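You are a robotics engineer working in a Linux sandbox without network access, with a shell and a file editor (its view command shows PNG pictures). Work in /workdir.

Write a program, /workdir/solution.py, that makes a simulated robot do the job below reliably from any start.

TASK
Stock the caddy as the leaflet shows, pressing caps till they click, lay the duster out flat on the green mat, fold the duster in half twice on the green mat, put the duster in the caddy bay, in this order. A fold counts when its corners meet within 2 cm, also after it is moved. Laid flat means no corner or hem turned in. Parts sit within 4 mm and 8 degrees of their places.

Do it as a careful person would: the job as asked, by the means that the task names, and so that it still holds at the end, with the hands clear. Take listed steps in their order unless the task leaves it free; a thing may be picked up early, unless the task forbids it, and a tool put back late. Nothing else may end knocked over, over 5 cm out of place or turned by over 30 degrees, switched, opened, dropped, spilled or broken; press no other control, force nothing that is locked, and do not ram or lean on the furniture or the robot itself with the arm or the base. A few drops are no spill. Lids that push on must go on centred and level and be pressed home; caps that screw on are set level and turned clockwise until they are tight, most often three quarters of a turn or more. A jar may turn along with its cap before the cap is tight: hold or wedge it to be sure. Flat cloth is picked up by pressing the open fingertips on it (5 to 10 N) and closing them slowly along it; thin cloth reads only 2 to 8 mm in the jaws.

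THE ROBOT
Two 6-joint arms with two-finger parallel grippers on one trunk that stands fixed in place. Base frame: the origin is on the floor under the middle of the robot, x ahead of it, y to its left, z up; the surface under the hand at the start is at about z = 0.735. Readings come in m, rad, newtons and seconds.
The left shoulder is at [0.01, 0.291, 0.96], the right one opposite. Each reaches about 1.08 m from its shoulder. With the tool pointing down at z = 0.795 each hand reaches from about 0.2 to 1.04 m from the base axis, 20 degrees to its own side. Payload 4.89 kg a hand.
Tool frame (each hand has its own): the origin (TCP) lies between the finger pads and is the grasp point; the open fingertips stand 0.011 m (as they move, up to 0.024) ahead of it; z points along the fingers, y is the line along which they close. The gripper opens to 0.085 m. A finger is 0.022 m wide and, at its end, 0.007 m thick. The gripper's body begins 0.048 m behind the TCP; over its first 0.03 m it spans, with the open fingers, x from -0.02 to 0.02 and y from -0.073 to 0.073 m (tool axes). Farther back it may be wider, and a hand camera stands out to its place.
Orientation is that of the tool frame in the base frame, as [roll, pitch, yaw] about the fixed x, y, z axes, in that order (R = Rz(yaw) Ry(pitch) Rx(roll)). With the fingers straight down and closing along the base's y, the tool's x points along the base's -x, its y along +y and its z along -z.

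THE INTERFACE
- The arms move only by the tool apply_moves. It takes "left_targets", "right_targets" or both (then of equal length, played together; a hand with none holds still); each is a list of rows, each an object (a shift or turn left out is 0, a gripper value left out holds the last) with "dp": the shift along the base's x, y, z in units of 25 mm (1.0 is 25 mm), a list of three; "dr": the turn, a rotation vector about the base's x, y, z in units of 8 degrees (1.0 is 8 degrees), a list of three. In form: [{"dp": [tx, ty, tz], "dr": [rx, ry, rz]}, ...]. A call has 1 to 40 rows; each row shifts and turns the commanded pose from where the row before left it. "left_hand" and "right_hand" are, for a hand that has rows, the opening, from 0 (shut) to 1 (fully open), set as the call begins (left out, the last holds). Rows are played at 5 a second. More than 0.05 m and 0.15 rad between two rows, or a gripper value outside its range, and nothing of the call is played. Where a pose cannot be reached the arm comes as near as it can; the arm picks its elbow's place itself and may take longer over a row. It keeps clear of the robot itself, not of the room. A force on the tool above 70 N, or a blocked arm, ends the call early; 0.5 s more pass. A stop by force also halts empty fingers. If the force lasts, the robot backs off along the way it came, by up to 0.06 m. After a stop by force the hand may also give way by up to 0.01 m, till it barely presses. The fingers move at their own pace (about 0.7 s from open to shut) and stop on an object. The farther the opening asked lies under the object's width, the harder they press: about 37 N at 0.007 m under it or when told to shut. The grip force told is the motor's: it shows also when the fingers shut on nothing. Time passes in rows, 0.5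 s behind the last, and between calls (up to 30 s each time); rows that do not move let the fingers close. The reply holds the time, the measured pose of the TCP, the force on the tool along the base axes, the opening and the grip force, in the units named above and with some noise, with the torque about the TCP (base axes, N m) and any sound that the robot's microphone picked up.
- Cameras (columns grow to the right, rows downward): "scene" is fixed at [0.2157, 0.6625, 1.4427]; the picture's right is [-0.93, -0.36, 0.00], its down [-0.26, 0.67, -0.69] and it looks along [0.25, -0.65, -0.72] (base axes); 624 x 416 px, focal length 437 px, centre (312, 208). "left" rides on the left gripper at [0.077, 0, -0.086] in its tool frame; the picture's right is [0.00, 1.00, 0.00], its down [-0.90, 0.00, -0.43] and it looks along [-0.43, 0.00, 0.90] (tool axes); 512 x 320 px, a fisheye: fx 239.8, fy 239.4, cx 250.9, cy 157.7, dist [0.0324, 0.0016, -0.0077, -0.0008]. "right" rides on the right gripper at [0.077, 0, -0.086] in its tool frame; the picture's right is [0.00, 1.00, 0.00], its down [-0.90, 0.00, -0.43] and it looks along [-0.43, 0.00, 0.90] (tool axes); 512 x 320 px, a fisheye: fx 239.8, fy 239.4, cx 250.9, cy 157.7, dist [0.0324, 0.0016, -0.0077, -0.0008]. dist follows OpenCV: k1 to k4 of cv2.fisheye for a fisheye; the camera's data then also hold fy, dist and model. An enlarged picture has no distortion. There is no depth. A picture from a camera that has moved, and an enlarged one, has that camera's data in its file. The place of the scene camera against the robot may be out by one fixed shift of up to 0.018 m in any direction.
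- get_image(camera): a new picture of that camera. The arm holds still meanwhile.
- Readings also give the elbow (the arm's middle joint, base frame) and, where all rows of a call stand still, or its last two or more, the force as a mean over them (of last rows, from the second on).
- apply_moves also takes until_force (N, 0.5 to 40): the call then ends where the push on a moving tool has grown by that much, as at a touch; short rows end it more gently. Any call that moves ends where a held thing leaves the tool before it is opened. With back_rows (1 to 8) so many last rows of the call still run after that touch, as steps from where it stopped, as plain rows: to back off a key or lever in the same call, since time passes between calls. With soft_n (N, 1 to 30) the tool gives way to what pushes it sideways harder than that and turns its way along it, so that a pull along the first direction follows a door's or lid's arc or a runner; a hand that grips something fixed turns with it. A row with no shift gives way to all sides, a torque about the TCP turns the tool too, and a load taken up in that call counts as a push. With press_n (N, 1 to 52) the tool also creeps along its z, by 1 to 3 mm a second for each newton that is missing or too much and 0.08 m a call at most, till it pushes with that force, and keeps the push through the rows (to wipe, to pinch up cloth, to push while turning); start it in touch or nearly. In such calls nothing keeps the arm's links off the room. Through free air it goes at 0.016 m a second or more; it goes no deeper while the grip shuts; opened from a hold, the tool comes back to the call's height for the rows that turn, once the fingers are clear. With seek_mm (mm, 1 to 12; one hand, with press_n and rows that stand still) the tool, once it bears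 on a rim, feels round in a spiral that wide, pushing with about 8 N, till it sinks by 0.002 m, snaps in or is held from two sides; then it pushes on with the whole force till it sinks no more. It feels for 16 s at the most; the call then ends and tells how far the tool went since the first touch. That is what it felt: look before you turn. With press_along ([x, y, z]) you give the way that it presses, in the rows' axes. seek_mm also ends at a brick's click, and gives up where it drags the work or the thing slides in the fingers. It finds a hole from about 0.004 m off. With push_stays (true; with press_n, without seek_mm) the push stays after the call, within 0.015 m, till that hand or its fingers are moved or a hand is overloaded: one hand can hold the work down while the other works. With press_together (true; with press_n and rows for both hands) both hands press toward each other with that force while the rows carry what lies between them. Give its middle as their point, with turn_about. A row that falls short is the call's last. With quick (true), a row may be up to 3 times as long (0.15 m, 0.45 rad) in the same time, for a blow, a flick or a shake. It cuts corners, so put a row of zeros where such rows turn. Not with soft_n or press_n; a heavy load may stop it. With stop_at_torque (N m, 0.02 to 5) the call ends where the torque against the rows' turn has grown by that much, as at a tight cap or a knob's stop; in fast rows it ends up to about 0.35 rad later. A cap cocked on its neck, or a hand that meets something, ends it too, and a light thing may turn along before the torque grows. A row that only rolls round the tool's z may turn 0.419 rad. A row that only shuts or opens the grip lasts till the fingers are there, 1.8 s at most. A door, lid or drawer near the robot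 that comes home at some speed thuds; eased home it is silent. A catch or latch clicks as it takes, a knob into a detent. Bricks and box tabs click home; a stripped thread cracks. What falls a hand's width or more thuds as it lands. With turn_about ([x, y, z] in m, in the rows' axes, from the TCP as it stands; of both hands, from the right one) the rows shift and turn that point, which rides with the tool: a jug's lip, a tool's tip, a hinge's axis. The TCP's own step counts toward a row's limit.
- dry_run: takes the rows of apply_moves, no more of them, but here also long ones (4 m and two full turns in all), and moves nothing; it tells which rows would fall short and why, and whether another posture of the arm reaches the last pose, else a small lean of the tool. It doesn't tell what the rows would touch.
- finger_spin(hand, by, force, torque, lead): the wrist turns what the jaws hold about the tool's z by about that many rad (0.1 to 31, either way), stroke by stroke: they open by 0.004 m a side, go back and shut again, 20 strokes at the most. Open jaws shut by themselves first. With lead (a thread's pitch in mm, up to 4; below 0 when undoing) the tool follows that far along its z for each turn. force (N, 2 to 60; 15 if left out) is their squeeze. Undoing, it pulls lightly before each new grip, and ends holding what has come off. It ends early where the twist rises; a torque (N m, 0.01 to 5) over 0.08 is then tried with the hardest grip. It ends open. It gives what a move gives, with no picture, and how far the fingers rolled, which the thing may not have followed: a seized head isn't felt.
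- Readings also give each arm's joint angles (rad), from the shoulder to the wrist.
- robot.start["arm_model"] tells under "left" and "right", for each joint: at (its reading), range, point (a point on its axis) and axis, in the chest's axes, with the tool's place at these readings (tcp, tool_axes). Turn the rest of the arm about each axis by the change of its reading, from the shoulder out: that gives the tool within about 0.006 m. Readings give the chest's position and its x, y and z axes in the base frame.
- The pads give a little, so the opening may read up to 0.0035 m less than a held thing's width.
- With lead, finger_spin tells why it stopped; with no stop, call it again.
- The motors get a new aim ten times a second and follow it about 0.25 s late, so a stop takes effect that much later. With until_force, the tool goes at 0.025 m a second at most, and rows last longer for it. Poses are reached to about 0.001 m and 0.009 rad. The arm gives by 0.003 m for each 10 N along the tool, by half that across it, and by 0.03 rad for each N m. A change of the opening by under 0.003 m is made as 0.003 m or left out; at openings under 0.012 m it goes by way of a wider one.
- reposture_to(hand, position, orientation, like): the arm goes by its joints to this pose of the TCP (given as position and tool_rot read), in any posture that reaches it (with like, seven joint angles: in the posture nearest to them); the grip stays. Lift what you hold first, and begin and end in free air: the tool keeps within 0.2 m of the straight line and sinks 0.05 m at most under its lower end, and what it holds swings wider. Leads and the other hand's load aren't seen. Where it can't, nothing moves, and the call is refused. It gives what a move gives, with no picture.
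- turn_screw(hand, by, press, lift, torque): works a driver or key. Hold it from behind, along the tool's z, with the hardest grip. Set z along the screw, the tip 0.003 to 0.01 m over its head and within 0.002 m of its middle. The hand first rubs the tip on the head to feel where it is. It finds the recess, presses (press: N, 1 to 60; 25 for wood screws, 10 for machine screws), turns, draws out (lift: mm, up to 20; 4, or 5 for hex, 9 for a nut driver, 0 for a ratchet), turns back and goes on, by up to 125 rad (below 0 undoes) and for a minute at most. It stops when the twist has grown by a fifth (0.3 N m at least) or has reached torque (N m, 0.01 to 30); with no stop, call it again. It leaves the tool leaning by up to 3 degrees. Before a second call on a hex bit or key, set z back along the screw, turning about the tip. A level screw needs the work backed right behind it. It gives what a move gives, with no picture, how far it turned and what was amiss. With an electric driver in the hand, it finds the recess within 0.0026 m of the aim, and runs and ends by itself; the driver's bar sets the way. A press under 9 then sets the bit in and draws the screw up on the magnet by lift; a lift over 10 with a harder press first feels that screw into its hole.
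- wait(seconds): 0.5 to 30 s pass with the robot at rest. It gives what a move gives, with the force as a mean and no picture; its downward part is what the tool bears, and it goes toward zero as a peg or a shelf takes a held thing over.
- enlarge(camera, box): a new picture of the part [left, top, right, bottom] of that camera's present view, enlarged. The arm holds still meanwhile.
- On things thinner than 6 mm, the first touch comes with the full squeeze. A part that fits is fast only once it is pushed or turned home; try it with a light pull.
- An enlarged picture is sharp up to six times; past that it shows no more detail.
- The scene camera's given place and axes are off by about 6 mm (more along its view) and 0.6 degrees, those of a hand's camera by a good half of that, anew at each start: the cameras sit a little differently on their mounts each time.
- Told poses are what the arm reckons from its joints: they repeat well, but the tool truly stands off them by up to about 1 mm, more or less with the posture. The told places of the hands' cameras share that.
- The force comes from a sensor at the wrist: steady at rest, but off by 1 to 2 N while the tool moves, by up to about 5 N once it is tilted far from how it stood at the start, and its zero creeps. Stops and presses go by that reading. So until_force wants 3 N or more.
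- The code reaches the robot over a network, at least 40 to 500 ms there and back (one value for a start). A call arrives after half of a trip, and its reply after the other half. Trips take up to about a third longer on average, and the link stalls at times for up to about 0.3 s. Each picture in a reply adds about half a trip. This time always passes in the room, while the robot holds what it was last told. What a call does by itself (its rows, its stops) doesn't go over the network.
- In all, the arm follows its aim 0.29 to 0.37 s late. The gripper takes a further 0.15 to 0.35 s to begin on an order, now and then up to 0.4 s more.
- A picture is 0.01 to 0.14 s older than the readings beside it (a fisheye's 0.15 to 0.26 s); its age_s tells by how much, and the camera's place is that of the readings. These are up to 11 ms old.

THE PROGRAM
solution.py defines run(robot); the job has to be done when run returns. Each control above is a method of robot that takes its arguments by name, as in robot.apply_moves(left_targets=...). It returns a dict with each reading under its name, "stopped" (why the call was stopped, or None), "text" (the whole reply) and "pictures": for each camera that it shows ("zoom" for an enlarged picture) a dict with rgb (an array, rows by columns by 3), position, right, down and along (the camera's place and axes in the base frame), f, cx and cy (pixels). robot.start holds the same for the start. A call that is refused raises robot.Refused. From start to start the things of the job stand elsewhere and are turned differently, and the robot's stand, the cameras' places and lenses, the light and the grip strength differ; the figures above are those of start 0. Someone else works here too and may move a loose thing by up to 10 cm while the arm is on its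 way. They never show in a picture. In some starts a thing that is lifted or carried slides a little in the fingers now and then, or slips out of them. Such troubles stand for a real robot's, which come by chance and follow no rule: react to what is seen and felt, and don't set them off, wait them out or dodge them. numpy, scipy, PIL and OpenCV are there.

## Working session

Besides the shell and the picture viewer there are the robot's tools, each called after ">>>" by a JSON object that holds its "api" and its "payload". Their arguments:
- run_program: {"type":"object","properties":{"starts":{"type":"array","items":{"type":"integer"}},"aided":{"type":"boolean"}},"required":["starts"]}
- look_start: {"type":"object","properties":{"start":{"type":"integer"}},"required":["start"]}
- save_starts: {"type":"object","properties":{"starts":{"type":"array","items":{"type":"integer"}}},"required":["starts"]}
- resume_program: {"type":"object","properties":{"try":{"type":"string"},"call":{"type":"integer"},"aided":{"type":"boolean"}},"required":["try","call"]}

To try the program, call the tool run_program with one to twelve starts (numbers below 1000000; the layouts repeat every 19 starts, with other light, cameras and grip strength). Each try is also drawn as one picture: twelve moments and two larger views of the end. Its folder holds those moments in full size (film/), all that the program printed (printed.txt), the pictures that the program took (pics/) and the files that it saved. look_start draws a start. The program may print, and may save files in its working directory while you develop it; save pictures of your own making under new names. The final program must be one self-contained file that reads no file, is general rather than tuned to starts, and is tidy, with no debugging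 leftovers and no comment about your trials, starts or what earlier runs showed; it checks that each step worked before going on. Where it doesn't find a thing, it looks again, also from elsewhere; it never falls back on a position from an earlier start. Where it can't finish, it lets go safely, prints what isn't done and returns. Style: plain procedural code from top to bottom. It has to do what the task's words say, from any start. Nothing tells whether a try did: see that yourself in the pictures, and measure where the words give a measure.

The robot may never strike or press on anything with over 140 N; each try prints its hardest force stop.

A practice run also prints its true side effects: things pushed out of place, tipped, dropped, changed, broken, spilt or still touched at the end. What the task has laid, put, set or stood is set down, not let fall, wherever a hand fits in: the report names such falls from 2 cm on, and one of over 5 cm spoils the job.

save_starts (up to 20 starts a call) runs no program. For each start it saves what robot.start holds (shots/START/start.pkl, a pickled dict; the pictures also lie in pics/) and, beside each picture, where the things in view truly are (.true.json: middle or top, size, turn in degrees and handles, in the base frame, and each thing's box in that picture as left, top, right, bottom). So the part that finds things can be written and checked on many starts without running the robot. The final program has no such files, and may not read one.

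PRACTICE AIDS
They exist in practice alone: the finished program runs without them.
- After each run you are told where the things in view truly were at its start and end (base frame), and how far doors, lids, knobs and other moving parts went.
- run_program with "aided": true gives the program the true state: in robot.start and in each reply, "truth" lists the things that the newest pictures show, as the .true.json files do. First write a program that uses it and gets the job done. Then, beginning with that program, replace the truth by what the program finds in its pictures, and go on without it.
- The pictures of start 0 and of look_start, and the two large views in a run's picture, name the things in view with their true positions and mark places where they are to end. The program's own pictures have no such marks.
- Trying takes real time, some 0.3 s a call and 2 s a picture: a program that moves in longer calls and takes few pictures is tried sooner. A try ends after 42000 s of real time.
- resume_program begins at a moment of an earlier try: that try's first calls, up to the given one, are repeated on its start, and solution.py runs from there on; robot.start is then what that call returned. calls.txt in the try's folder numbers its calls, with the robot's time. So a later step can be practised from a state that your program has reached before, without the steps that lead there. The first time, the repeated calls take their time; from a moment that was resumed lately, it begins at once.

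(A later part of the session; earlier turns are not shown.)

```bash
cd /workdir && ls && wc -l src/*.py && cat build.py
```

```text
__pycache__
build.py
cal.py
colstat.py
corners.py
crop.py
devlib.py
ed.py
f2.py
hv.py
lev.py
lg.sh
log.txt
mock.py
mont.py
mounts.pkl
mv.py
old
pics
plans.py
prof.py
runs
shots
show.sh
solution.py
src
start0
steps.sh
sv.py
t1.py
t_find.py
truth.py
two.sh
v
vw.py
    90 src/dev_head.py
    30 src/m_data.py
    16 src/m_fold.py
     9 src/m_full.py
    12 src/m_loop.py
    39 src/m_move.py
     1 src/m_none.py
    30 src/m_pics.py
    51 src/m_scoop.py
    51 src/m_scoop049.py
    10 src/m_spread.py
     8 src/m_stock.py
    48 src/m_tent.py
    16 src/m_two.py
    26 src/m_x.py
   323 src/old_air.py
   358 src/p1_base.py
   622 src/p2_parts.py
   485 src/p3_cloth.py
   218 src/p4_fold.py
    43 src/p5_run.py
    22 src/x_head.py
  2508 total
import sys,os,re
parts=[f for f in ('p1_base','p2_parts','p3_cloth','p4_fold','p5_run') if os.path.exists(f'src/{f}.py')]
s='\n\n'.join(open(f'src/{f}.py').read() for f in parts)
if sys.argv[1]=='final':
    s=''.join(l for l in s.splitlines(True) if not re.match(r'\s*log(_\w+)?\(',l))
else:
    s+='\n\n'+open('src/dev_head.py').read()+open('src/x_head.py').read()+'\n'+open(sys.argv[2]).read()
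compile(s,'solution.py','exec'); open('solution.py','w').write(s)
```

```bash
cd /workdir && cat src/p4_fold.py src/p5_run.py src/dev_head.py src/m_two.py src/x_head.py
```

```text
# ---------------------------------------------------------------- folding and packing

def fold_once(rim, tries):
    """Pinch the middles of the near and far hems, lift until the halves hang together, and draw them out to the right."""
    ahead = heading(bot["mat"]["yaw"])
    rightward = np.cross(ahead, UP)
    near, far, along = midline(rim, ahead)
    bot["open"] = -rightward
    inset = 0.02 + 0.005 * (tries % 2)
    if not pinch({"left": pose(far - inset * along + 0.036 * UP, bearing(along)),
                  "right": pose(near + inset * along + 0.036 * UP, bearing(along))}):
        return
    grips = {hand: here(hand) for hand in SIDE}
    crests = {hand: fingertips(grips[hand]) - 0.018 * tool_axes(grips[hand])[:, 2] for hand in SIDE}
    middle = (crests["left"] + crests["right"]) / 2
    swing = wrap(bearing(ahead) - bearing(along))

    def held(across, height, tip):
        turn = Rotation.from_rotvec(tip * ahead) * Rotation.from_rotvec(swing * UP)
        return {hand: carried(grips[hand], middle, mat_point(0.0, across, MAT_TOP + height), turn.as_rotvec()) for hand in SIDE}

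    if carry({hand: shifted(grips[hand], 0.15 * UP) for hand in SIDE}, held(0.07, 0.175, 0.0), held(0.06, 0.15, 0.0),
             held(0.0, 0.11, 0.15), held(-0.092, 0.035, 0.5), held(-0.10, 0.025, 0.5), step=0.012):
        slip_off(list(SIDE), 0.04 * rightward)


def slip_off(hands, run):
    """Open the fingers and draw them off a fold level, which tips it over flat."""
    set_jaws({hand: gap(hand) + 0.012 for hand in hands})
    away = {hand: shifted(here(hand), run + 0.004 * UP) for hand in hands}
    play(route([away, {hand: shifted(away[hand], 0.06 * UP) for hand in hands}], step=0.012))
    play(route([{hand: raised(here(hand), CLEAR) for hand in hands}]))


def fold_again(rim, tries):
    """Turn the strip's near end over onto the far one.

    The right hand lifts it by the fold until it stands as a triangle, and the left one takes its loose corners by their faces."""
    along = midline(rim, heading(bot["mat"]["yaw"]))[2]
    leftward = np.cross(UP, along)
    corners = sorted((at_height(corner, MAT_TOP + 0.002) for corner in frame_of(rim)), key=lambda corner: corner @ leftward)
    (start, end), (near, far) = (sorted(pair, key=lambda corner: corner @ along) for pair in (corners[:2], corners[2:]))
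    pivot, inset = (start + end) / 2 + 0.002 * leftward, 0.014 + 0.007 * (tries % 2)
    near, far = (corner + X["s"] * unit(pivot - corner) for corner in (near, far))

    def course(share):
        return (1 - share) * near + share * far + X["h"] * np.sin(np.pi * share) * UP

    def at_fold(share, roll):
        hinge, angle = unit(course(share) - pivot), np.pi / 4 + 0.1 * np.sin(np.pi * share)
        spoke = np.cos(angle) * hinge + np.sin(angle) * Rotation.from_rotvec(roll * hinge).apply(unit(np.cross(UP, hinge)))
        liked = np.sin(SCOOP_LEAN) * leftward - np.cos(SCOOP_LEAN) * UP
        fingers = unit(liked - 0.6 * (liked @ spoke) * spoke)
        closing = unit(np.cross(spoke, fingers))
        return {"right": pose_from(pivot + (length(end - start) / 2 - inset) * spoke - 0.024 * fingers,
                                   np.array([np.cross(closing, fingers), closing, fingers]).T, np.pi / 2)}

    def at_corner(share, lean):
        way = unit(at_height(pivot - course(share), 0.0))
        return {"left": on_tips(course(share) + X["z"] * UP, bearing(way), lean * (1 - 0.9 * np.sin(np.pi * share)) * way)}

    park("left")
    rising = [at_fold(0.0, roll) for roll in np.linspace(0.2, np.pi / 2, 5)]
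    if not (scoop("right", at_height(start, MAT_TOP) + inset * along, leftward, 2, 0.005 + 0.003 * (tries % 3), np.pi)
            and carry(*rising[1:], step=0.012)):
        return
    log_stood(near)
    grip = at_corner(0.0, X["lean"])["left"]
    stops = within_reach(*({"left": shifted(grip, -back * tool_axes(grip)[:, 2] + rise * UP)} for back, rise in ((0.03, 0.1), (0.03, 0.0), (0.0, 0.0))),
                         level_pads=True)
    if stops:
        move(stops[0], jaws={"left": 0.06})
        move(*stops[1:], step=0.015)
        log_peek("left")
        for opening in (0.035, 0.014, 0.0):
            set_jaws({"left": opening})
    log("straddled", gap("left"), gap("right"))
    log_truth("straddled", "left")
    lean = length(here("left")[4:])
    if holds_cloth("left") and carry(*(at_fold(share, np.pi / 2) | at_corner(share, lean) for share in (0.04, 0.15, 0.3, 0.5, 0.7, 0.85, 0.96, 1.0)), step=0.012):
        log_truth("placed", "left")
        log_peek("left")
        let_go("left")
        log_truth("released", "left")
        carry(*(at_fold(1.0, roll) for roll in np.linspace(np.pi / 2, np.pi - 0.18, 5)), step=0.012)
    elif fingertips(here("left"))[2] < MAT_TOP + 0.03 or not stops:
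        let_go("left")
        carry(*rising[::-1], step=0.012)


def drag_into_bay(rim, tries):
    """Take the packet by its closed corner and draw it over a corner of the bay, along the bay's diagonal."""
    park("left")
    clear_mat()
    frame = frame_of(rim)
    corner = frame[np.argmax(frame @ heading(bot["mat"]["yaw"] - 2.1)[:2])]
    inward = at_height(unit(frame.mean(0) - corner), 0.0)
    corner = at_height(corner, MAT_TOP) + inward * ((rim - corner) @ inward[:2]).min()
    if not scoop("right", corner, inward, 4, 0.005 + 0.003 * (tries % 3)):
        return
    bay, sockets = at_height(bot["caddy"]["place"], MAT_TOP), bearing(bot["caddy"]["axes"][:, 0])
    way = max((heading(sockets + turn) for turn in (-np.pi / 4, np.pi / 4)), key=lambda way: way @ (bay - corner))
    grip, bot["open"] = here("right"), -way
    yaw = grip[3] + wrap(bearing(way) - bearing(-inward))
    if carry(*({"right": where} for where in (
            on_tips(corner + 0.05 * UP, grip[3], grip[4:]), on_tips(bay - 0.17 * way + 0.055 * UP, yaw, -SCOOP_LEAN * way),
            on_tips(bay - 0.05 * way + 0.055 * UP, yaw, -0.4 * way), on_tips(bay + 0.06 * way + 0.05 * UP, yaw, 0.2 * heading(sockets)),
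            on_tips(bay + 0.092 * way + 0.034 * UP, yaw, 0.2 * heading(sockets)))), step=0.012):
        log_peek("right")
        slip_off(["right"], 0.015 * way)


def corner_height(rim):
    """How high the loose corners of the folded duster stand, from how far they loom beyond their places in a slanting view."""
    middle, way = at_height(rim.mean(0), MAT_TOP), bearing(bot["open"])
    park("left")
    set_jaws({"right": OPEN})
    view = look_from("right", middle, 0.45, way, 0.9, field=0.85)
    loom, eye = duster_outline(view, middle), view["origin"]
    heights = []
    for corner in frame_of(rim):
        if loom is not None and (corner - middle[:2]) @ bot["open"][:2] > 0.04:
            sight = unit(corner - eye[:2])
            near, far = (((points - eye[:2]) @ sight * (np.abs(cross(sight, points - corner)) < 0.02)).max() for points in (rim, loom))
            heights.append((eye[2] - MAT_TOP) * (1 - near / far))
    log("heights", np.round(np.array(heights) * 1000))
    return max(heights, default=1.0)


def pack_duster():
    """Look at the duster, do the step that its state calls for, and so on until it lies folded in the bay."""
    stage, tries, spot = 0, 0, mat_point(0.18, -0.33)
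    for _ in range(70):
        rim = view_duster(at_height(spot, MAT_TOP + 0.004 * stage), 0.42 if stage > 2 else 0.55)
        log_sides(rim, stage)
        if stage == 3 and np.abs(on_caddy(rim)).max() < 0.106 and folded(rim, 2):
            return
        reached = next((k for k in sorted({min(stage + 1, 3), stage, 1} - {0}, reverse=True) if folded(rim, k - 1) and on_mat(rim)), 0)
        stage, tries = (reached, 0) if reached != stage else (stage, tries + 1)
        if tries > 3:
            stage = 0
        log_stage(stage, tries)
        try:
            if stage:
                (fold_once, fold_again, drag_into_bay)[stage - 1](rim, tries)
            bot["lays"].append("folded" if stage else spread(rim))
        except RuntimeError as trouble:
            print("trying again:", trouble)
            log("TROUBLE", traceback.format_exc()[-400:])
            bot["lays"].append("missed")
        set_down()
        spot = (mat_point(0.0, 0.0), mat_point(0.0, -0.03), mat_point(0.04, -0.03), bot["caddy"]["place"])[stage]
    raise RuntimeError("the duster won't come right")


# ---------------------------------------------------------------- moving the caddy

def see_caddy():
    go_and_face("right", bot["caddy"]["place"], 0.40, easy_yaw("right", bot["caddy"]["place"]))
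    return track_caddy()


def carry_caddy(goal):
    """Take the caddy by a side wall, lift it a little and set it down as the goal stands."""
    caddy, pivot = bot["caddy"], np.array([0.025, 0.0, 0.0])
    facing = bearing(caddy["axes"][:, 0])
    turn = wrap(bearing(goal["axes"][:, 0]) - facing)
    start, end = point_of(caddy, pivot), at_height(point_of(goal, pivot), TABLE)
    easy = easy_yaw("right", (start + end) / 2) - turn / 2
    for side, (along, about) in [(side, way) for way in ((0.04, 0.0), (-0.01, np.pi)) for side in (1, -1)]:
        grip = pose(point_of(caddy, np.array([along, side * 0.0985, 0.034])), easy + wrap(facing + about - easy))
        stops = [{"right": carried(grip, start, start + min(1.0, 1.5 * share) * (end - start) + 0.021 * UP, share * turn * UP)}
                 for share in np.linspace(0.0, 1.0, 7)]
        if reachable({"right": raised(grip, 0.90)}, *stops):
            break
    else:
        raise RuntimeError("the caddy is out of reach")
    move({"right": raised(grip, 0.90)}, {"right": shifted(grip, 0.03 * UP)}, jaws={"right": 0.016})
    feel({"right": grip}, 5)
    log("wall", side, along, round(turn, 2), (here("right") - grip)[:3].round(4), force("right"))
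    if here("right")[2] < grip[2] + 0.008:
        set_jaws({"right": 0.0})
        log("wall gap", gap("right"), force("right"), bot["now"]["right_wrist_torque"])
        if gap("right") > 0.002 and move(stops[0], step=0.004):
            log_caddy_state()
            play(route(stops[1:], step=0.005, turn=0.04), until_force=15)
            log_caddy_state()
            feel({"right": raised(here("right"), grip[2] - 0.002)}, 8, 0.002)
            swung = here("right")[3] - grip[3]
            place = here("right")[:3] + spin(swung) @ (caddy["place"] - grip[:3])
            bot["caddy"] = thing(CADDY, at_height(place, caddy["place"][2]), spin(facing + swung))
    set_jaws({"right": 0.016})
    move({"right": shifted(here("right"), 0.04 * UP)}, step=0.015)
    move({"right": raised(here("right"), CLEAR)})


def clear_mat():
    """Stand the caddy to the right of the mat, with a free corner of the bay toward it."""
    for _ in range(5):
        if not see_caddy():
            locate_caddy("right")
        facing = bearing(bot["caddy"]["axes"][:, 0])
        angle = min(bot["mat"]["yaw"] + np.radians([-60, -160]), key=lambda angle: abs(wrap(angle - facing)))
        place = bot["mat"]["middle"] + spin(bot["mat"]["yaw"]) @ [-0.075, -0.44, 0.0] - 0.025 * heading(angle)
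        if length((place - bot["caddy"]["place"])[:2]) < 0.025 and abs(wrap(angle - facing)) < 0.2:
            return
        carry_caddy(thing(CADDY, place, spin(angle)))
    raise RuntimeError("the caddy can't be moved off the mat")


def put_caddy_back(home):
    for _ in range(3):
        if not see_caddy():
            return
        turn = wrap(bearing(home["axes"][:, 0]) - bearing(bot["caddy"]["axes"][:, 0]))
        if length((home["place"] - bot["caddy"]["place"])[:2]) < 0.025 and abs(turn) < 0.25:
            return
        carry_caddy(home)
# ---------------------------------------------------------------- the job

def give_up():
    """Set down whatever the hands hold and take them away."""
    try:
        if holds_part():
            over = pose(mat_point(-0.05, -0.02, CLEAR))
            move({"right": raised(here("right"), CLEAR)}, {"right": over})
            feel({"right": raised(over, TABLE + 0.02)}, 4)
            release(gap("right"))
        elif len(bot["stocked"]) == len(PARTS):
            set_down()
        park("left", "right")
    except (RuntimeError, bot["robot"].Refused) as trouble:
        print("the hands are not clear:", trouble)


def do_job(to_do):
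    park("left", "right")
    calibrate("left")
    locate_mat()
    park("left")
    calibrate("right")
    stock_caddy()
    to_do[:1], home = [], bot["caddy"]
    to_do.append("put the caddy back")
    clear_mat()
    pack_duster()
    to_do.pop(0)
    put_caddy_back(home)
    to_do.pop(0)
    park("left", "right")


def run(robot):
    bot.update(robot=robot, now=robot.start, lens=robot.start["pictures"], survey=[], lays=[], stocked=[], clicks=0,
               mount={hand: np.zeros(6) for hand in SIDE}, balance={hand: np.ones(3, np.float32) for hand in SIDE})
    to_do = ["stock the caddy", "lay the duster flat, fold it twice and put it in the bay"]
    try:
        do_job(to_do)
    except (RuntimeError, robot.Refused) as trouble:
        print("not done:", "; ".join(to_do), "-", trouble)
        give_up()
import os, time, pickle, traceback
_log = open("log.txt", "a"); _t0 = time.time(); _n = [0]
def log(*a): print(f"[{bot['now']['t']:.0f} w{time.time()-_t0:.0f} c{_n[0]}]", *a, file=_log, flush=True)
def log_picture(name, colour): cv2.imwrite(f"{name}_{_n[0]:03d}.png", np.clip(colour, 0, 255).astype(np.uint8)[..., ::-1])
TAG = [""]
def log_view(view):
    d = {k: v for k, v in view.items() if k not in ("rgb", "colour")}
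    d["png"] = cv2.imencode(".png", view["rgb"])[1]; d["tag"] = TAG[0]; d["truth"] = dict(TRUTH); d["now"] = {k: v for k, v in bot["now"].items() if k.startswith(("left_", "right_"))}
    d["mount"] = dict(bot["mount"]); d["balance"] = dict(bot["balance"])
    os.makedirs("views", exist_ok=True); pickle.dump(d, open(f"views/{_n[0]:03d}.pkl", "wb"))
TRUTH = {}
def log_truth(tag, hand):
    if not TRUTH: return
    if hand: bot["robot"].get_image(camera="scene")
    d = TRUTH.get("duster")
    if d:
        k = np.array(d["own_corners"])
        log(" T", tag, d["lies_open"], d["top_z"], np.round((k - (here(hand)[:3] if hand else 0)) * 1000).astype(int).tolist())
TN = {'bottle':'cleaner bottle','tube':'swab tube','brush':'dusting brush','blower':'air blower'}
def log_error(name, item):
    t = TRUTH.get(TN.get(name, name))
    if t: log(" T err", ((middle_of(item) - t["centre"]) * 1000).round(1), t["tilt"])
def log_caddy(name):
    t = TRUTH.get("caddy bay")
    if t: log(" T caddy", ((bot["caddy"]["place"] - t["top"]) * 1000).round(1)[:2], np.degrees(wrap(bearing(bot["caddy"]["axes"][:, 0]) - np.radians(t["yaw"] + 90))).round(1))
def log_held(name, held):
    t = TRUTH.get(TN.get(name, name))
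    if t: log(" T held", ((np.array(t["centre"]) - middle_of(held)) @ tool_axes(here("right")) * 1000).round(1), t["tilt"])
def log_placed(name):
    if not TRUTH: return
    bot["robot"].get_image(camera="right"); t = TRUTH.get(TN.get(name, name))
    log(" T placed", name, ((np.array(t["centre"]) - socket_point(name)) @ bot["caddy"]["axes"] * 1000).round(1), t["tilt"])
def startno(): return int(os.getcwd().split("start")[-1].split("_")[0])
class Spy:
    def __init__(s, r):
        s.r = r; s.start = r.start; s.Refused = r.Refused; s.seen(r.start)
    def seen(s, got):
        for t in got.get("truth") or []: TRUTH[t["name"]] = t
    def __getattr__(s, name):
        def call(**k):
            got = getattr(s.r, name)(**k); _n[0] += 1; s.seen(got)
            if got.get("stopped") and "as was asked" not in got["stopped"]: log("STOP", got["stopped"][:260])
            if name == "dry_run":
                if "every row" not in got["text"]: log("DRY", got["text"][:140])
            elif name not in ("enlarge", "get_image"):
                for l in got["text"].split("\n"):
                    if not l.startswith(("t:", "left_", "right_", "chest", "stopped", "left joints allow", "right joints allow", "stops so far")): log("TXT", l[:220])
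            return got
        return call
def dev_begin(robot):
    robot = Spy(robot)
    lens = {h: robot.start["pictures"].get(h) or robot.get_image(camera=h)["pictures"][h] for h in SIDE}
    bot.update(robot=robot, now=robot.start if "left_position" in robot.start else robot.r.wait(seconds=0.5), lens=lens,
               survey=[], lays=[], clicks=0, stocked=[], mount={h: np.zeros(6) for h in SIDE}, balance={h: np.ones(3, np.float32) for h in SIDE})
    return robot
def log_stop(attempt):
    if attempt >= bot.get("most", 99): raise RuntimeError("enough")
PEEK = [False]
def log_peek(hand, size=0.12):
    if PEEK[0]: log_picture("peek", np.rot90(look(hand, fingertips(here(hand)), size)["rgb"], 2))
def log_caddy_state():
    if not TRUTH: return
    bot["robot"].get_image(camera="right"); t = TRUTH["cleaning caddy"]
    log(" T caddy", t["centre"], t["yaw"], t.get("tilt"), gap("right"), force("right"), bot["now"]["right_wrist_torque"])
STEPS = [0]
def log_stage(stage, tries):
    STEPS[0] += 1; log("STAGE", stage, tries)
    if STEPS[0] > bot.get("most", 99) or stage == 0 and time.time() - _t0 > 60 * bot.get("minutes", 999): raise KeyError("enough")
LEV = {}
def log_lever(hands, zero):
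    out = []
    for h in hands:
        w = np.array([*bot["now"][h + "_force"], *bot["now"][h + "_wrist_torque"]])
        if zero: LEV[h] = w
        else:
            w = w - LEV[h]; ax = tool_axes(here(h)); out.append((h[0], round(w[2], 1), round(1000 * (w[3:] @ ax[:, 0]) / max(w[2], 1)), round(1000 * (here(h)[2] - 0.7594), 1), round(length(here(h)[4:]), 1)))
    if out: log("lever", out)
def log_sides(rim, stage):
    if stage and "open" in bot and folded(rim, min(stage, 2)):
        corner_height(rim)
        if stage < 3:
            park("right"); mid = rim.mean(0)
            for c in frame_of(rim):
                if (c - mid) @ bot["open"][:2] > 0.04:
                    v = look_from("left", at_height(c + 0.1 * (mid - c), 0.745), 0.42, -1.57, 0.9, field=0.28); log_picture("side", v["rgb"])
X = dict(s=0.039, h=0.075, z=0.010, lean=0.4)
def log_stood(near):
    log_truth("stood", "right")
    if PEEK[0]:
        log_picture("peek", look_from("left", at_height(near, 0.77), 0.36, -1.57, 0.9, field=0.7)["rgb"][::-1, ::-1])
def run(robot):
    try:
        if robot.start.get("t", 1) > 0:
            robot = setup(robot); PEEK[0] = True; set_down()
            rim = view_duster(mat_point(0.0, -0.03), 0.55); spread_log("before"); folded(rim, 1)
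            fold_again(rim, 0); set_down()
            rim = view_duster(mat_point(0.04, -0.03, MAT_TOP + 0.008), 0.55); spread_log("after"); folded(rim, 2)
            bot["open"] = heading(0.8); log_sides(rim, 2)
        else:
            robot = dev_begin(robot); bot["minutes"] = 62
            park("left", "right"); calibrate("left"); locate_mat(); park("left"); calibrate("right"); clear_mat()
            pack_duster(); log("DONE"); spread_log()
    except KeyError as e:
        log("ENOUGH", repr(e))
    except Exception:
        log("FAILED", traceback.format_exc()[-600:])
CAL = {18: ([0.00311, 0.00152, -0.00999, 0.00363, 0.00712, -0.0039], [0.968, 1, 1.053], [0.653, 0.187], 87.2),
       0: ([-0.00022, 0.00058, -0.00804, -2e-05, -0.00046, 0.00359], [0.983, 1, 1.019], [0.457, 0.171], 3.8),
       6: ([-0.0035, -0.00146, 0.00242, 0.00205, -0.00036, 0.00177], [0.957, 1, 1.013], [0.49, 0.339], 6.3)}
def setup(robot):
    robot = dev_begin(robot); robot.get_image(camera="scene")
    mount, balance, spot, angle = CAL[startno()]
    bot["mount"]["left"] = np.array(mount); bot["balance"]["left"] = np.array(balance, np.float32)
    spot = at_height(spot, MAT_TOP)
    bot["mat"] = {"middle": spot, "centre": np.clip([0.52, 0.15, MAT_TOP], spot - [0.035, 0.03, 0.0], spot + [0.03, 0.0, 0.0]), "yaw": wrap(np.radians(angle), np.pi / 2)}
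    t = TRUTH["caddy bay"]; bot["caddy"] = thing(CADDY, at_height(t["top"], TABLE), spin(np.radians(t["yaw"] + 90)))
    return robot
def side_shot(name):
    c = np.array(TRUTH["duster"]["centre"]); p = bot["robot"].get_image(camera="scene")["pictures"]["scene"]
    u, v = project(dict(p, origin=p["position"], axes=np.array([p["right"], p["down"], p["along"]]).T), c)
    u, v = np.clip(u, 110, 514), np.clip(v, 90, 326)
    log_picture(name, bot["robot"].enlarge(camera="scene", box=[float(u - 110), float(v - 90), float(u + 110), float(v + 90)])["pictures"]["zoom"]["rgb"])
def peek(spot, toward, name="peek"):
    v = look_from("left", at_height(spot, 0.75), 0.26, toward, 0.9, field=0.8); log_picture(name, v["rgb"])
def runno(): return int(os.path.basename(os.getcwd())[:3])
def spread_log(tag=""):
    k = np.array(TRUTH["duster"]["own_corners"]); d = length(k[:, None] - k[None])
    log(" SPREAD", tag, round(d.max() * 1000), [round(d[i, (i + 1) % 4] * 1000) for i in range(4)], np.round((k - k.mean(0)) * 1000).astype(int).tolist())
```

```bash
cd /workdir && cat src/p1_base.py
```

```text
"""Stock the cleaning caddy, spread the duster, fold it twice and put it in the caddy bay.

A hand's pose is six numbers: the TCP (x, y, z), the yaw of the tool, and its lean, a level
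vector that points where the fingers point and is as long as their angle from straight down.
"""
import cv2
import numpy as np
from scipy import ndimage
from scipy.optimize import least_squares
from scipy.spatial import ConvexHull
from scipy.spatial.transform import Rotation

TABLE = 0.735
OPEN = 0.085
CLEAR = 0.93
UP = np.array([0.0, 0.0, 1.0])
SIDE = {"left": 1, "right": -1}
OTHER = {"left": "right", "right": "left"}
DOWN = np.diag([-1.0, 1.0, -1.0])
LENS = np.array([0.077, 0.0, -0.086])
LENS_AXES = np.array([[0.0, -0.903, -0.43], [1.0, 0.0, 0.0], [0.0, -0.43, 0.903]])

# Hue from and to, in degrees, and the least and most saturation.
PAINTS = {"red": (345, 17, 0.45, 2), "orange": (17, 30, 0.62, 2), "brown": (25, 41, 0.42, 0.75),
          "yellow": (38, 64, 0.55, 2), "green": (78, 122, 0.40, 2), "mat": (112, 160, 0.17, 0.45),
          "teal": (160, 198, 0.25, 2), "blue": (198, 240, 0.20, 2)}

bot = {}


# ---------------------------------------------------------------- geometry

def heading(angle):
    return np.array([np.cos(angle), np.sin(angle), 0.0])


def bearing(vector):
    return np.arctan2(vector[1], vector[0])


def spin(angle):
    return Rotation.from_rotvec([0.0, 0.0, angle]).as_matrix()


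def wrap(angle, period=2 * np.pi):
    return (angle + period / 2) % period - period / 2


def length(vector):
    return np.linalg.norm(vector, axis=-1)


def unit(vector):
    return vector / (length(vector)[..., None] + 1e-12)


def at_height(point, z):
    return np.array([point[0], point[1], z])


def pose(point, yaw=0.0, lean=0.0, toward=None):
    """The fingers lean toward the bearing given, or else away from the hand's camera."""
    way = heading(yaw if toward is None else toward)
    return np.array([*point, yaw, lean * way[0], lean * way[1]])


def shifted(start, shift):
    return start + np.array([*shift, 0.0, 0.0, 0.0])


def raised(where, z):
    return np.array([where[0], where[1], z, *where[3:]])


def tool_axes(where):
    return Rotation.from_rotvec([where[5], -where[4], 0.0]).as_matrix() @ spin(where[3]) @ DOWN


def pose_from(point, axes, near):
    """The pose with these tool axes, its yaw counted so as to lie near the one given."""
    lean = unit(axes[:2, 2]) * np.arccos(np.clip(-axes[2, 2], -1, 1))
    twist = Rotation.from_rotvec([lean[1], -lean[0], 0.0]).as_matrix().T @ axes @ DOWN
    return np.array([*point, near + wrap(bearing(twist[:, 0]) - near), *lean])


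def carried(where, point, goal, turn):
    """The pose at which a point that rides with the tool is at the goal, after a turn by that rotation vector."""
    turning = Rotation.from_rotvec(turn).as_matrix()
    return pose_from(goal + turning @ (where[:3] - point), turning @ tool_axes(where), where[3] + turn[2])


def fingertips(where):
    return where[:3] + 0.024 * tool_axes(where)[:, 2]


def on_tips(point, yaw, lean):
    """The pose at which the shut fingertips are at the point."""
    where = np.array([0.0, 0.0, 0.0, yaw, lean[0], lean[1]])
    return shifted(where, point - fingertips(where))


# ---------------------------------------------------------------- readings and moves

def here(hand):
    now = bot["now"]
    axes = Rotation.from_euler("xyz", now[hand + "_tool_rot"]).as_matrix()
    joints = now[hand + "_joint angles"]
    return pose_from(now[hand + "_position"], axes, SIDE[hand] * (joints[6] - joints[0]))


def gap(hand):
    return bot["now"][hand + "_gripper_width"]


def force(hand):
    return np.array(bot["now"][hand + "_force"])


def easy_yaw(hand, point):
    """The yaw at which the wrist stands in the middle of its range."""
    reach = point[:2] - shoulder(hand)[:2]
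    return bearing(reach) + SIDE[hand] * np.arcsin(min(1.0, 0.13 / length(reach)))


def wrist_spared(hand, where, turn):
    """The grip, or the same one with the hand half a turn round if its wrist would come to its end during the turn."""
    off = where[3] + turn / 2 - easy_yaw(hand, where)
    if abs(off) + abs(turn) / 2 < 2.5 or abs(off) < np.pi / 2:
        return where
    return np.array([*where[:3], where[3] - np.pi * np.sign(off), *where[4:]])


def rows_through(start, path):
    rows = []
    for before, after in zip([start, *path], path):
        turn = Rotation.from_matrix(tool_axes(after) @ tool_axes(before).T).as_rotvec()
        rows.append({"dp": ((after[:3] - before[:3]) / 0.025).tolist(),
                     "dr": (turn / np.radians(8)).tolist()})
    return rows


def play(paths, jaws=None, **options):
    """Run the hands through lists of poses; returns why they were stopped, or None."""
    rows = {hand: rows_through(here(hand), path) for hand, path in paths.items()}
    for hand, opening in (jaws or {}).items():
        options[hand + "_hand"] = float(np.clip(opening / OPEN, 0, 1))
    count = len(next(iter(rows.values())))
    calls = -(-count // 40)
    for k in range(calls):
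        part = slice(k * count // calls, (k + 1) * count // calls)
        targets = {hand + "_targets": rows[hand][part] for hand in rows}
        bot["now"] = bot["robot"].apply_moves(**targets, **options)
        bot["clicks"] += sum(line.startswith("heard") and ("snap" in line or "click" in line)
                             for line in bot["now"]["text"].splitlines())
        stopped = bot["now"]["stopped"]
        if stopped and ("passed its limit" in stopped or "blocked" in stopped):
            raise RuntimeError("an arm ran into something")
        if stopped:
            return stopped
    return None


def line(starts, goals, step=0.045, turn=0.13, ease=0.0):
    """Straight paths of equal length; ease, up to 1, softens their start and end."""
    need = max(max(length(goals[h][:3] - starts[h][:3]) / step,
                   (abs(goals[h][3] - starts[h][3]) + length(goals[h][4:] - starts[h][4:])) / turn)
               for h in goals)
    count = max(1, int(np.ceil(need * (1 + ease))))
    share = np.arange(1, count + 1) / count
    share = share - ease * np.sin(2 * np.pi * share) / (2 * np.pi)
    return {h: [starts[h] + s * (goals[h] - starts[h]) for s in share] for h in goals}


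def route(stops, **pace):
    """One path through several sets of goals."""
    starts = {hand: here(hand) for hand in stops[0]}
    paths = {hand: [] for hand in starts}
    for goals in stops:
        for hand, part in line(starts, goals, **pace).items():
            paths[hand] += part
        starts = goals
    return paths


def move(*stops, jaws=None, **pace):
    """Go through the goals; False if something left the fingers on the way."""
    if play(route(stops, **pace), jaws):
        return False
    for _ in range(2):
        if max(length(here(hand)[:3] - goal[:3]) for hand, goal in stops[-1].items()) < 0.015:
            return True
        play(route(stops[-1:], step=0.02))
    raise RuntimeError("a hand can't get to where it is needed")


def short_hands(*stops):
    paths = route(stops, step=0.25, turn=0.6)
    targets = {hand + "_targets": rows_through(here(hand), paths[hand]) for hand in paths}
    text = bot["robot"].dry_run(**targets)["text"]
    if "every row is in reach" in text:
        return []
    return [hand for hand in paths if hand + " hand would" in text] or list(paths)


def reachable(*stops):
    return not short_hands(*stops)


def shoulder(hand):
    return np.array([0.06, 0.42 * SIDE[hand], 0.96])


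def eased(hand, where, level_pads):
    """The pose leaning a little more, so that a far wrist comes nearer and one at the body moves off."""
    wrist = where[:3] - 0.26 * tool_axes(where)[:, 2]
    change = np.zeros(3)
    if length(wrist - shoulder(hand)) > 0.80:
        change = unit(at_height(wrist - shoulder(hand), 0.0))
    elif wrist[0] < 0.36:
        change = heading(np.pi)
    if level_pads:
        change = heading(where[3]) * np.sign(change @ heading(where[3]))
    return on_tips(fingertips(where), where[3], where[4:] + 0.1 * change[:2])


def within_reach(*stops, level_pads=False):
    """The goals, with the hands leaning as they must to get there; None if no lean will do."""
    for _ in range(5 if level_pads else 9):
        short = short_hands(*stops)
        if not short:
            return stops
        stops = [{hand: eased(hand, where, level_pads) if hand in short else where for hand, where in goals.items()}
                 for goals in stops]
    return None


def stay(hands, rows=2, jaws=None, **options):
    return play({hand: [here(hand)] * rows for hand in hands}, jaws, **options)


def set_jaws(jaws):
    stay(list(jaws), 2, jaws)


def feel(goals, newtons, step=0.005):
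    """Creep toward the goals; True if something was met on the way."""
    return play(route([goals], step=step), until_force=newtons) is not None


def parked(hand):
    return pose([0.46, 0.50 * SIDE[hand] + 0.08, 1.10])


def park(*hands):
    """Rise clear of everything on the table, then go aside."""
    hands = [hand for hand in hands if length(here(hand) - parked(hand)) > 0.03]
    if hands:
        move({hand: raised(here(hand), max(0.95, here(hand)[2])) for hand in hands}, {hand: parked(hand) for hand in hands})


# ---------------------------------------------------------------- cameras

def corrected(view, mount):
    """The view with its camera shifted and turned by mount, in the tool's axes."""
    told = np.array([view["right"], view["down"], view["along"]]).T
    return dict(view, origin=view["position"] + view["tool"] @ mount[:3],
                axes=Rotation.from_rotvec(view["tool"] @ mount[3:]).as_matrix() @ told)


def project(view, points):
    x, y, z = np.moveaxis((points - view["origin"]) @ view["axes"], -1, 0)
    if view.get("model") != "fisheye":
        z = np.maximum(z, 1e-4)
        return np.stack([view["cx"] + view["f"] * x / z, view["cy"] + view["f"] * y / z], -1)
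    off = np.hypot(x, y) + 1e-12
    angle = np.arctan2(off, z)
    scale = angle * np.polyval([*view["dist"][::-1], 1.0], angle ** 2) / off
    return np.stack([view["cx"] + view["f"] * x * scale, view["cy"] + view["fy"] * y * scale], -1)


def look(hand, point, size):
    """An enlarged picture of a field of that size round the point."""
    where = here(hand)
    axes = tool_axes(where)
    lens = dict(bot["lens"][hand], origin=where[:3] + axes @ LENS, axes=axes @ LENS_AXES)
    half = min(158.0, lens["f"] * np.arctan(size / 2 / length(point - lens["origin"])))
    u, v = np.clip(project(lens, point), half, np.array([512, 320]) - half)
    box = [float(edge) for edge in (u - half, v - half, u + half, v + half)]
    picture = bot["robot"].enlarge(camera=hand, box=box)["pictures"]["zoom"]
    view = dict(picture, tool=axes, size=size, colour=picture["rgb"].astype(np.float32) * bot["balance"][hand])
    log_view(view)
    return corrected(view, bot["mount"][hand])


def viewpoint(point, distance, yaw=0.0, slant=0.0, toward=None):
    """The pose from which the camera sees the point clear of the fingers, at that slant from above."""
    where = pose([0.0, 0.0, 0.0], yaw, slant, toward)
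    where[4:] -= 0.15 * heading(yaw)[:2]
    where[:3] = point - tool_axes(where) @ (LENS + distance * np.array([-np.sin(0.15), 0.0, np.cos(0.15)]))
    return where


def go_and_face(hand, point, distance, yaw=0.0, slant=0.0, toward=None):
    """Rise, and go to that viewpoint or one like it that is in reach."""
    risen = raised(here(hand), max(CLEAR, here(hand)[2]))
    goals = [viewpoint(point, distance, yaw + turn, slant * share, toward)
             for share in (1.0, 0.6) for turn in (0.0, 0.7, -0.7, 1.4, -1.4)]
    goals += [viewpoint(point, distance, yaw, slant + more) for more in (0.3, 0.6)]
    goal = next((goal for goal in goals if reachable({hand: risen}, {hand: goal})), None)
    if goal is not None:
        move({hand: risen}, {hand: goal})
        stay([hand], 1)


def look_from(hand, point, distance, yaw=0.0, slant=0.0, toward=None, field=0.74):
    """A picture from that viewpoint; field is its size as a share of the distance."""
    go_and_face(hand, point, distance, yaw, slant, toward)
    return look(hand, point, field * distance)


def sample(image, pixels):
    pixels = pixels.astype(np.float32)
    return cv2.remap(image, pixels[..., 0], pixels[..., 1], cv2.INTER_LINEAR)


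def plan_view(view, centre, half, z, cell=0.001):
    """The picture laid out on a level plane: its colours, and the place of each cell."""
    steps = np.arange(half, -half, -cell)
    x, y = np.meshgrid(centre[0] + steps, centre[1] + steps, indexing="ij")
    places = np.stack([x, y, np.full_like(x, z)], -1)
    return sample(view["colour"], project(view, places)), places


def tint(colour):
    """Hue in degrees, saturation from 0 to 1, and brightness."""
    soft = cv2.GaussianBlur(colour, (3, 3), 0)
    return np.moveaxis(cv2.cvtColor(soft, cv2.COLOR_RGB2HSV), -1, 0)


def paint(colour, name):
    hue, saturation, brightness = tint(colour)
    if name == "black":
        return brightness < 0.3 * np.percentile(brightness, 90)
    hue_from, hue_to, least, most = PAINTS[name]
    return ((hue - hue_from) % 360 < (hue_to - hue_from) % 360) & (least < saturation) & (saturation < most) & (brightness > 20)


def largest(mask):
    labels, count = ndimage.label(mask)
    if count == 0:
        return mask
    return labels == 1 + np.argmax(np.bincount(labels.ravel())[1:])


def on_level(view, pixel, z):
    """Where the line of sight through a pixel meets that height."""
    ray = view["axes"] @ [pixel[0] - view["cx"], pixel[1] - view["cy"], view["f"]]
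    return view["origin"] + ray * (z - view["origin"][2]) / min(ray[2], -1e-6)
```

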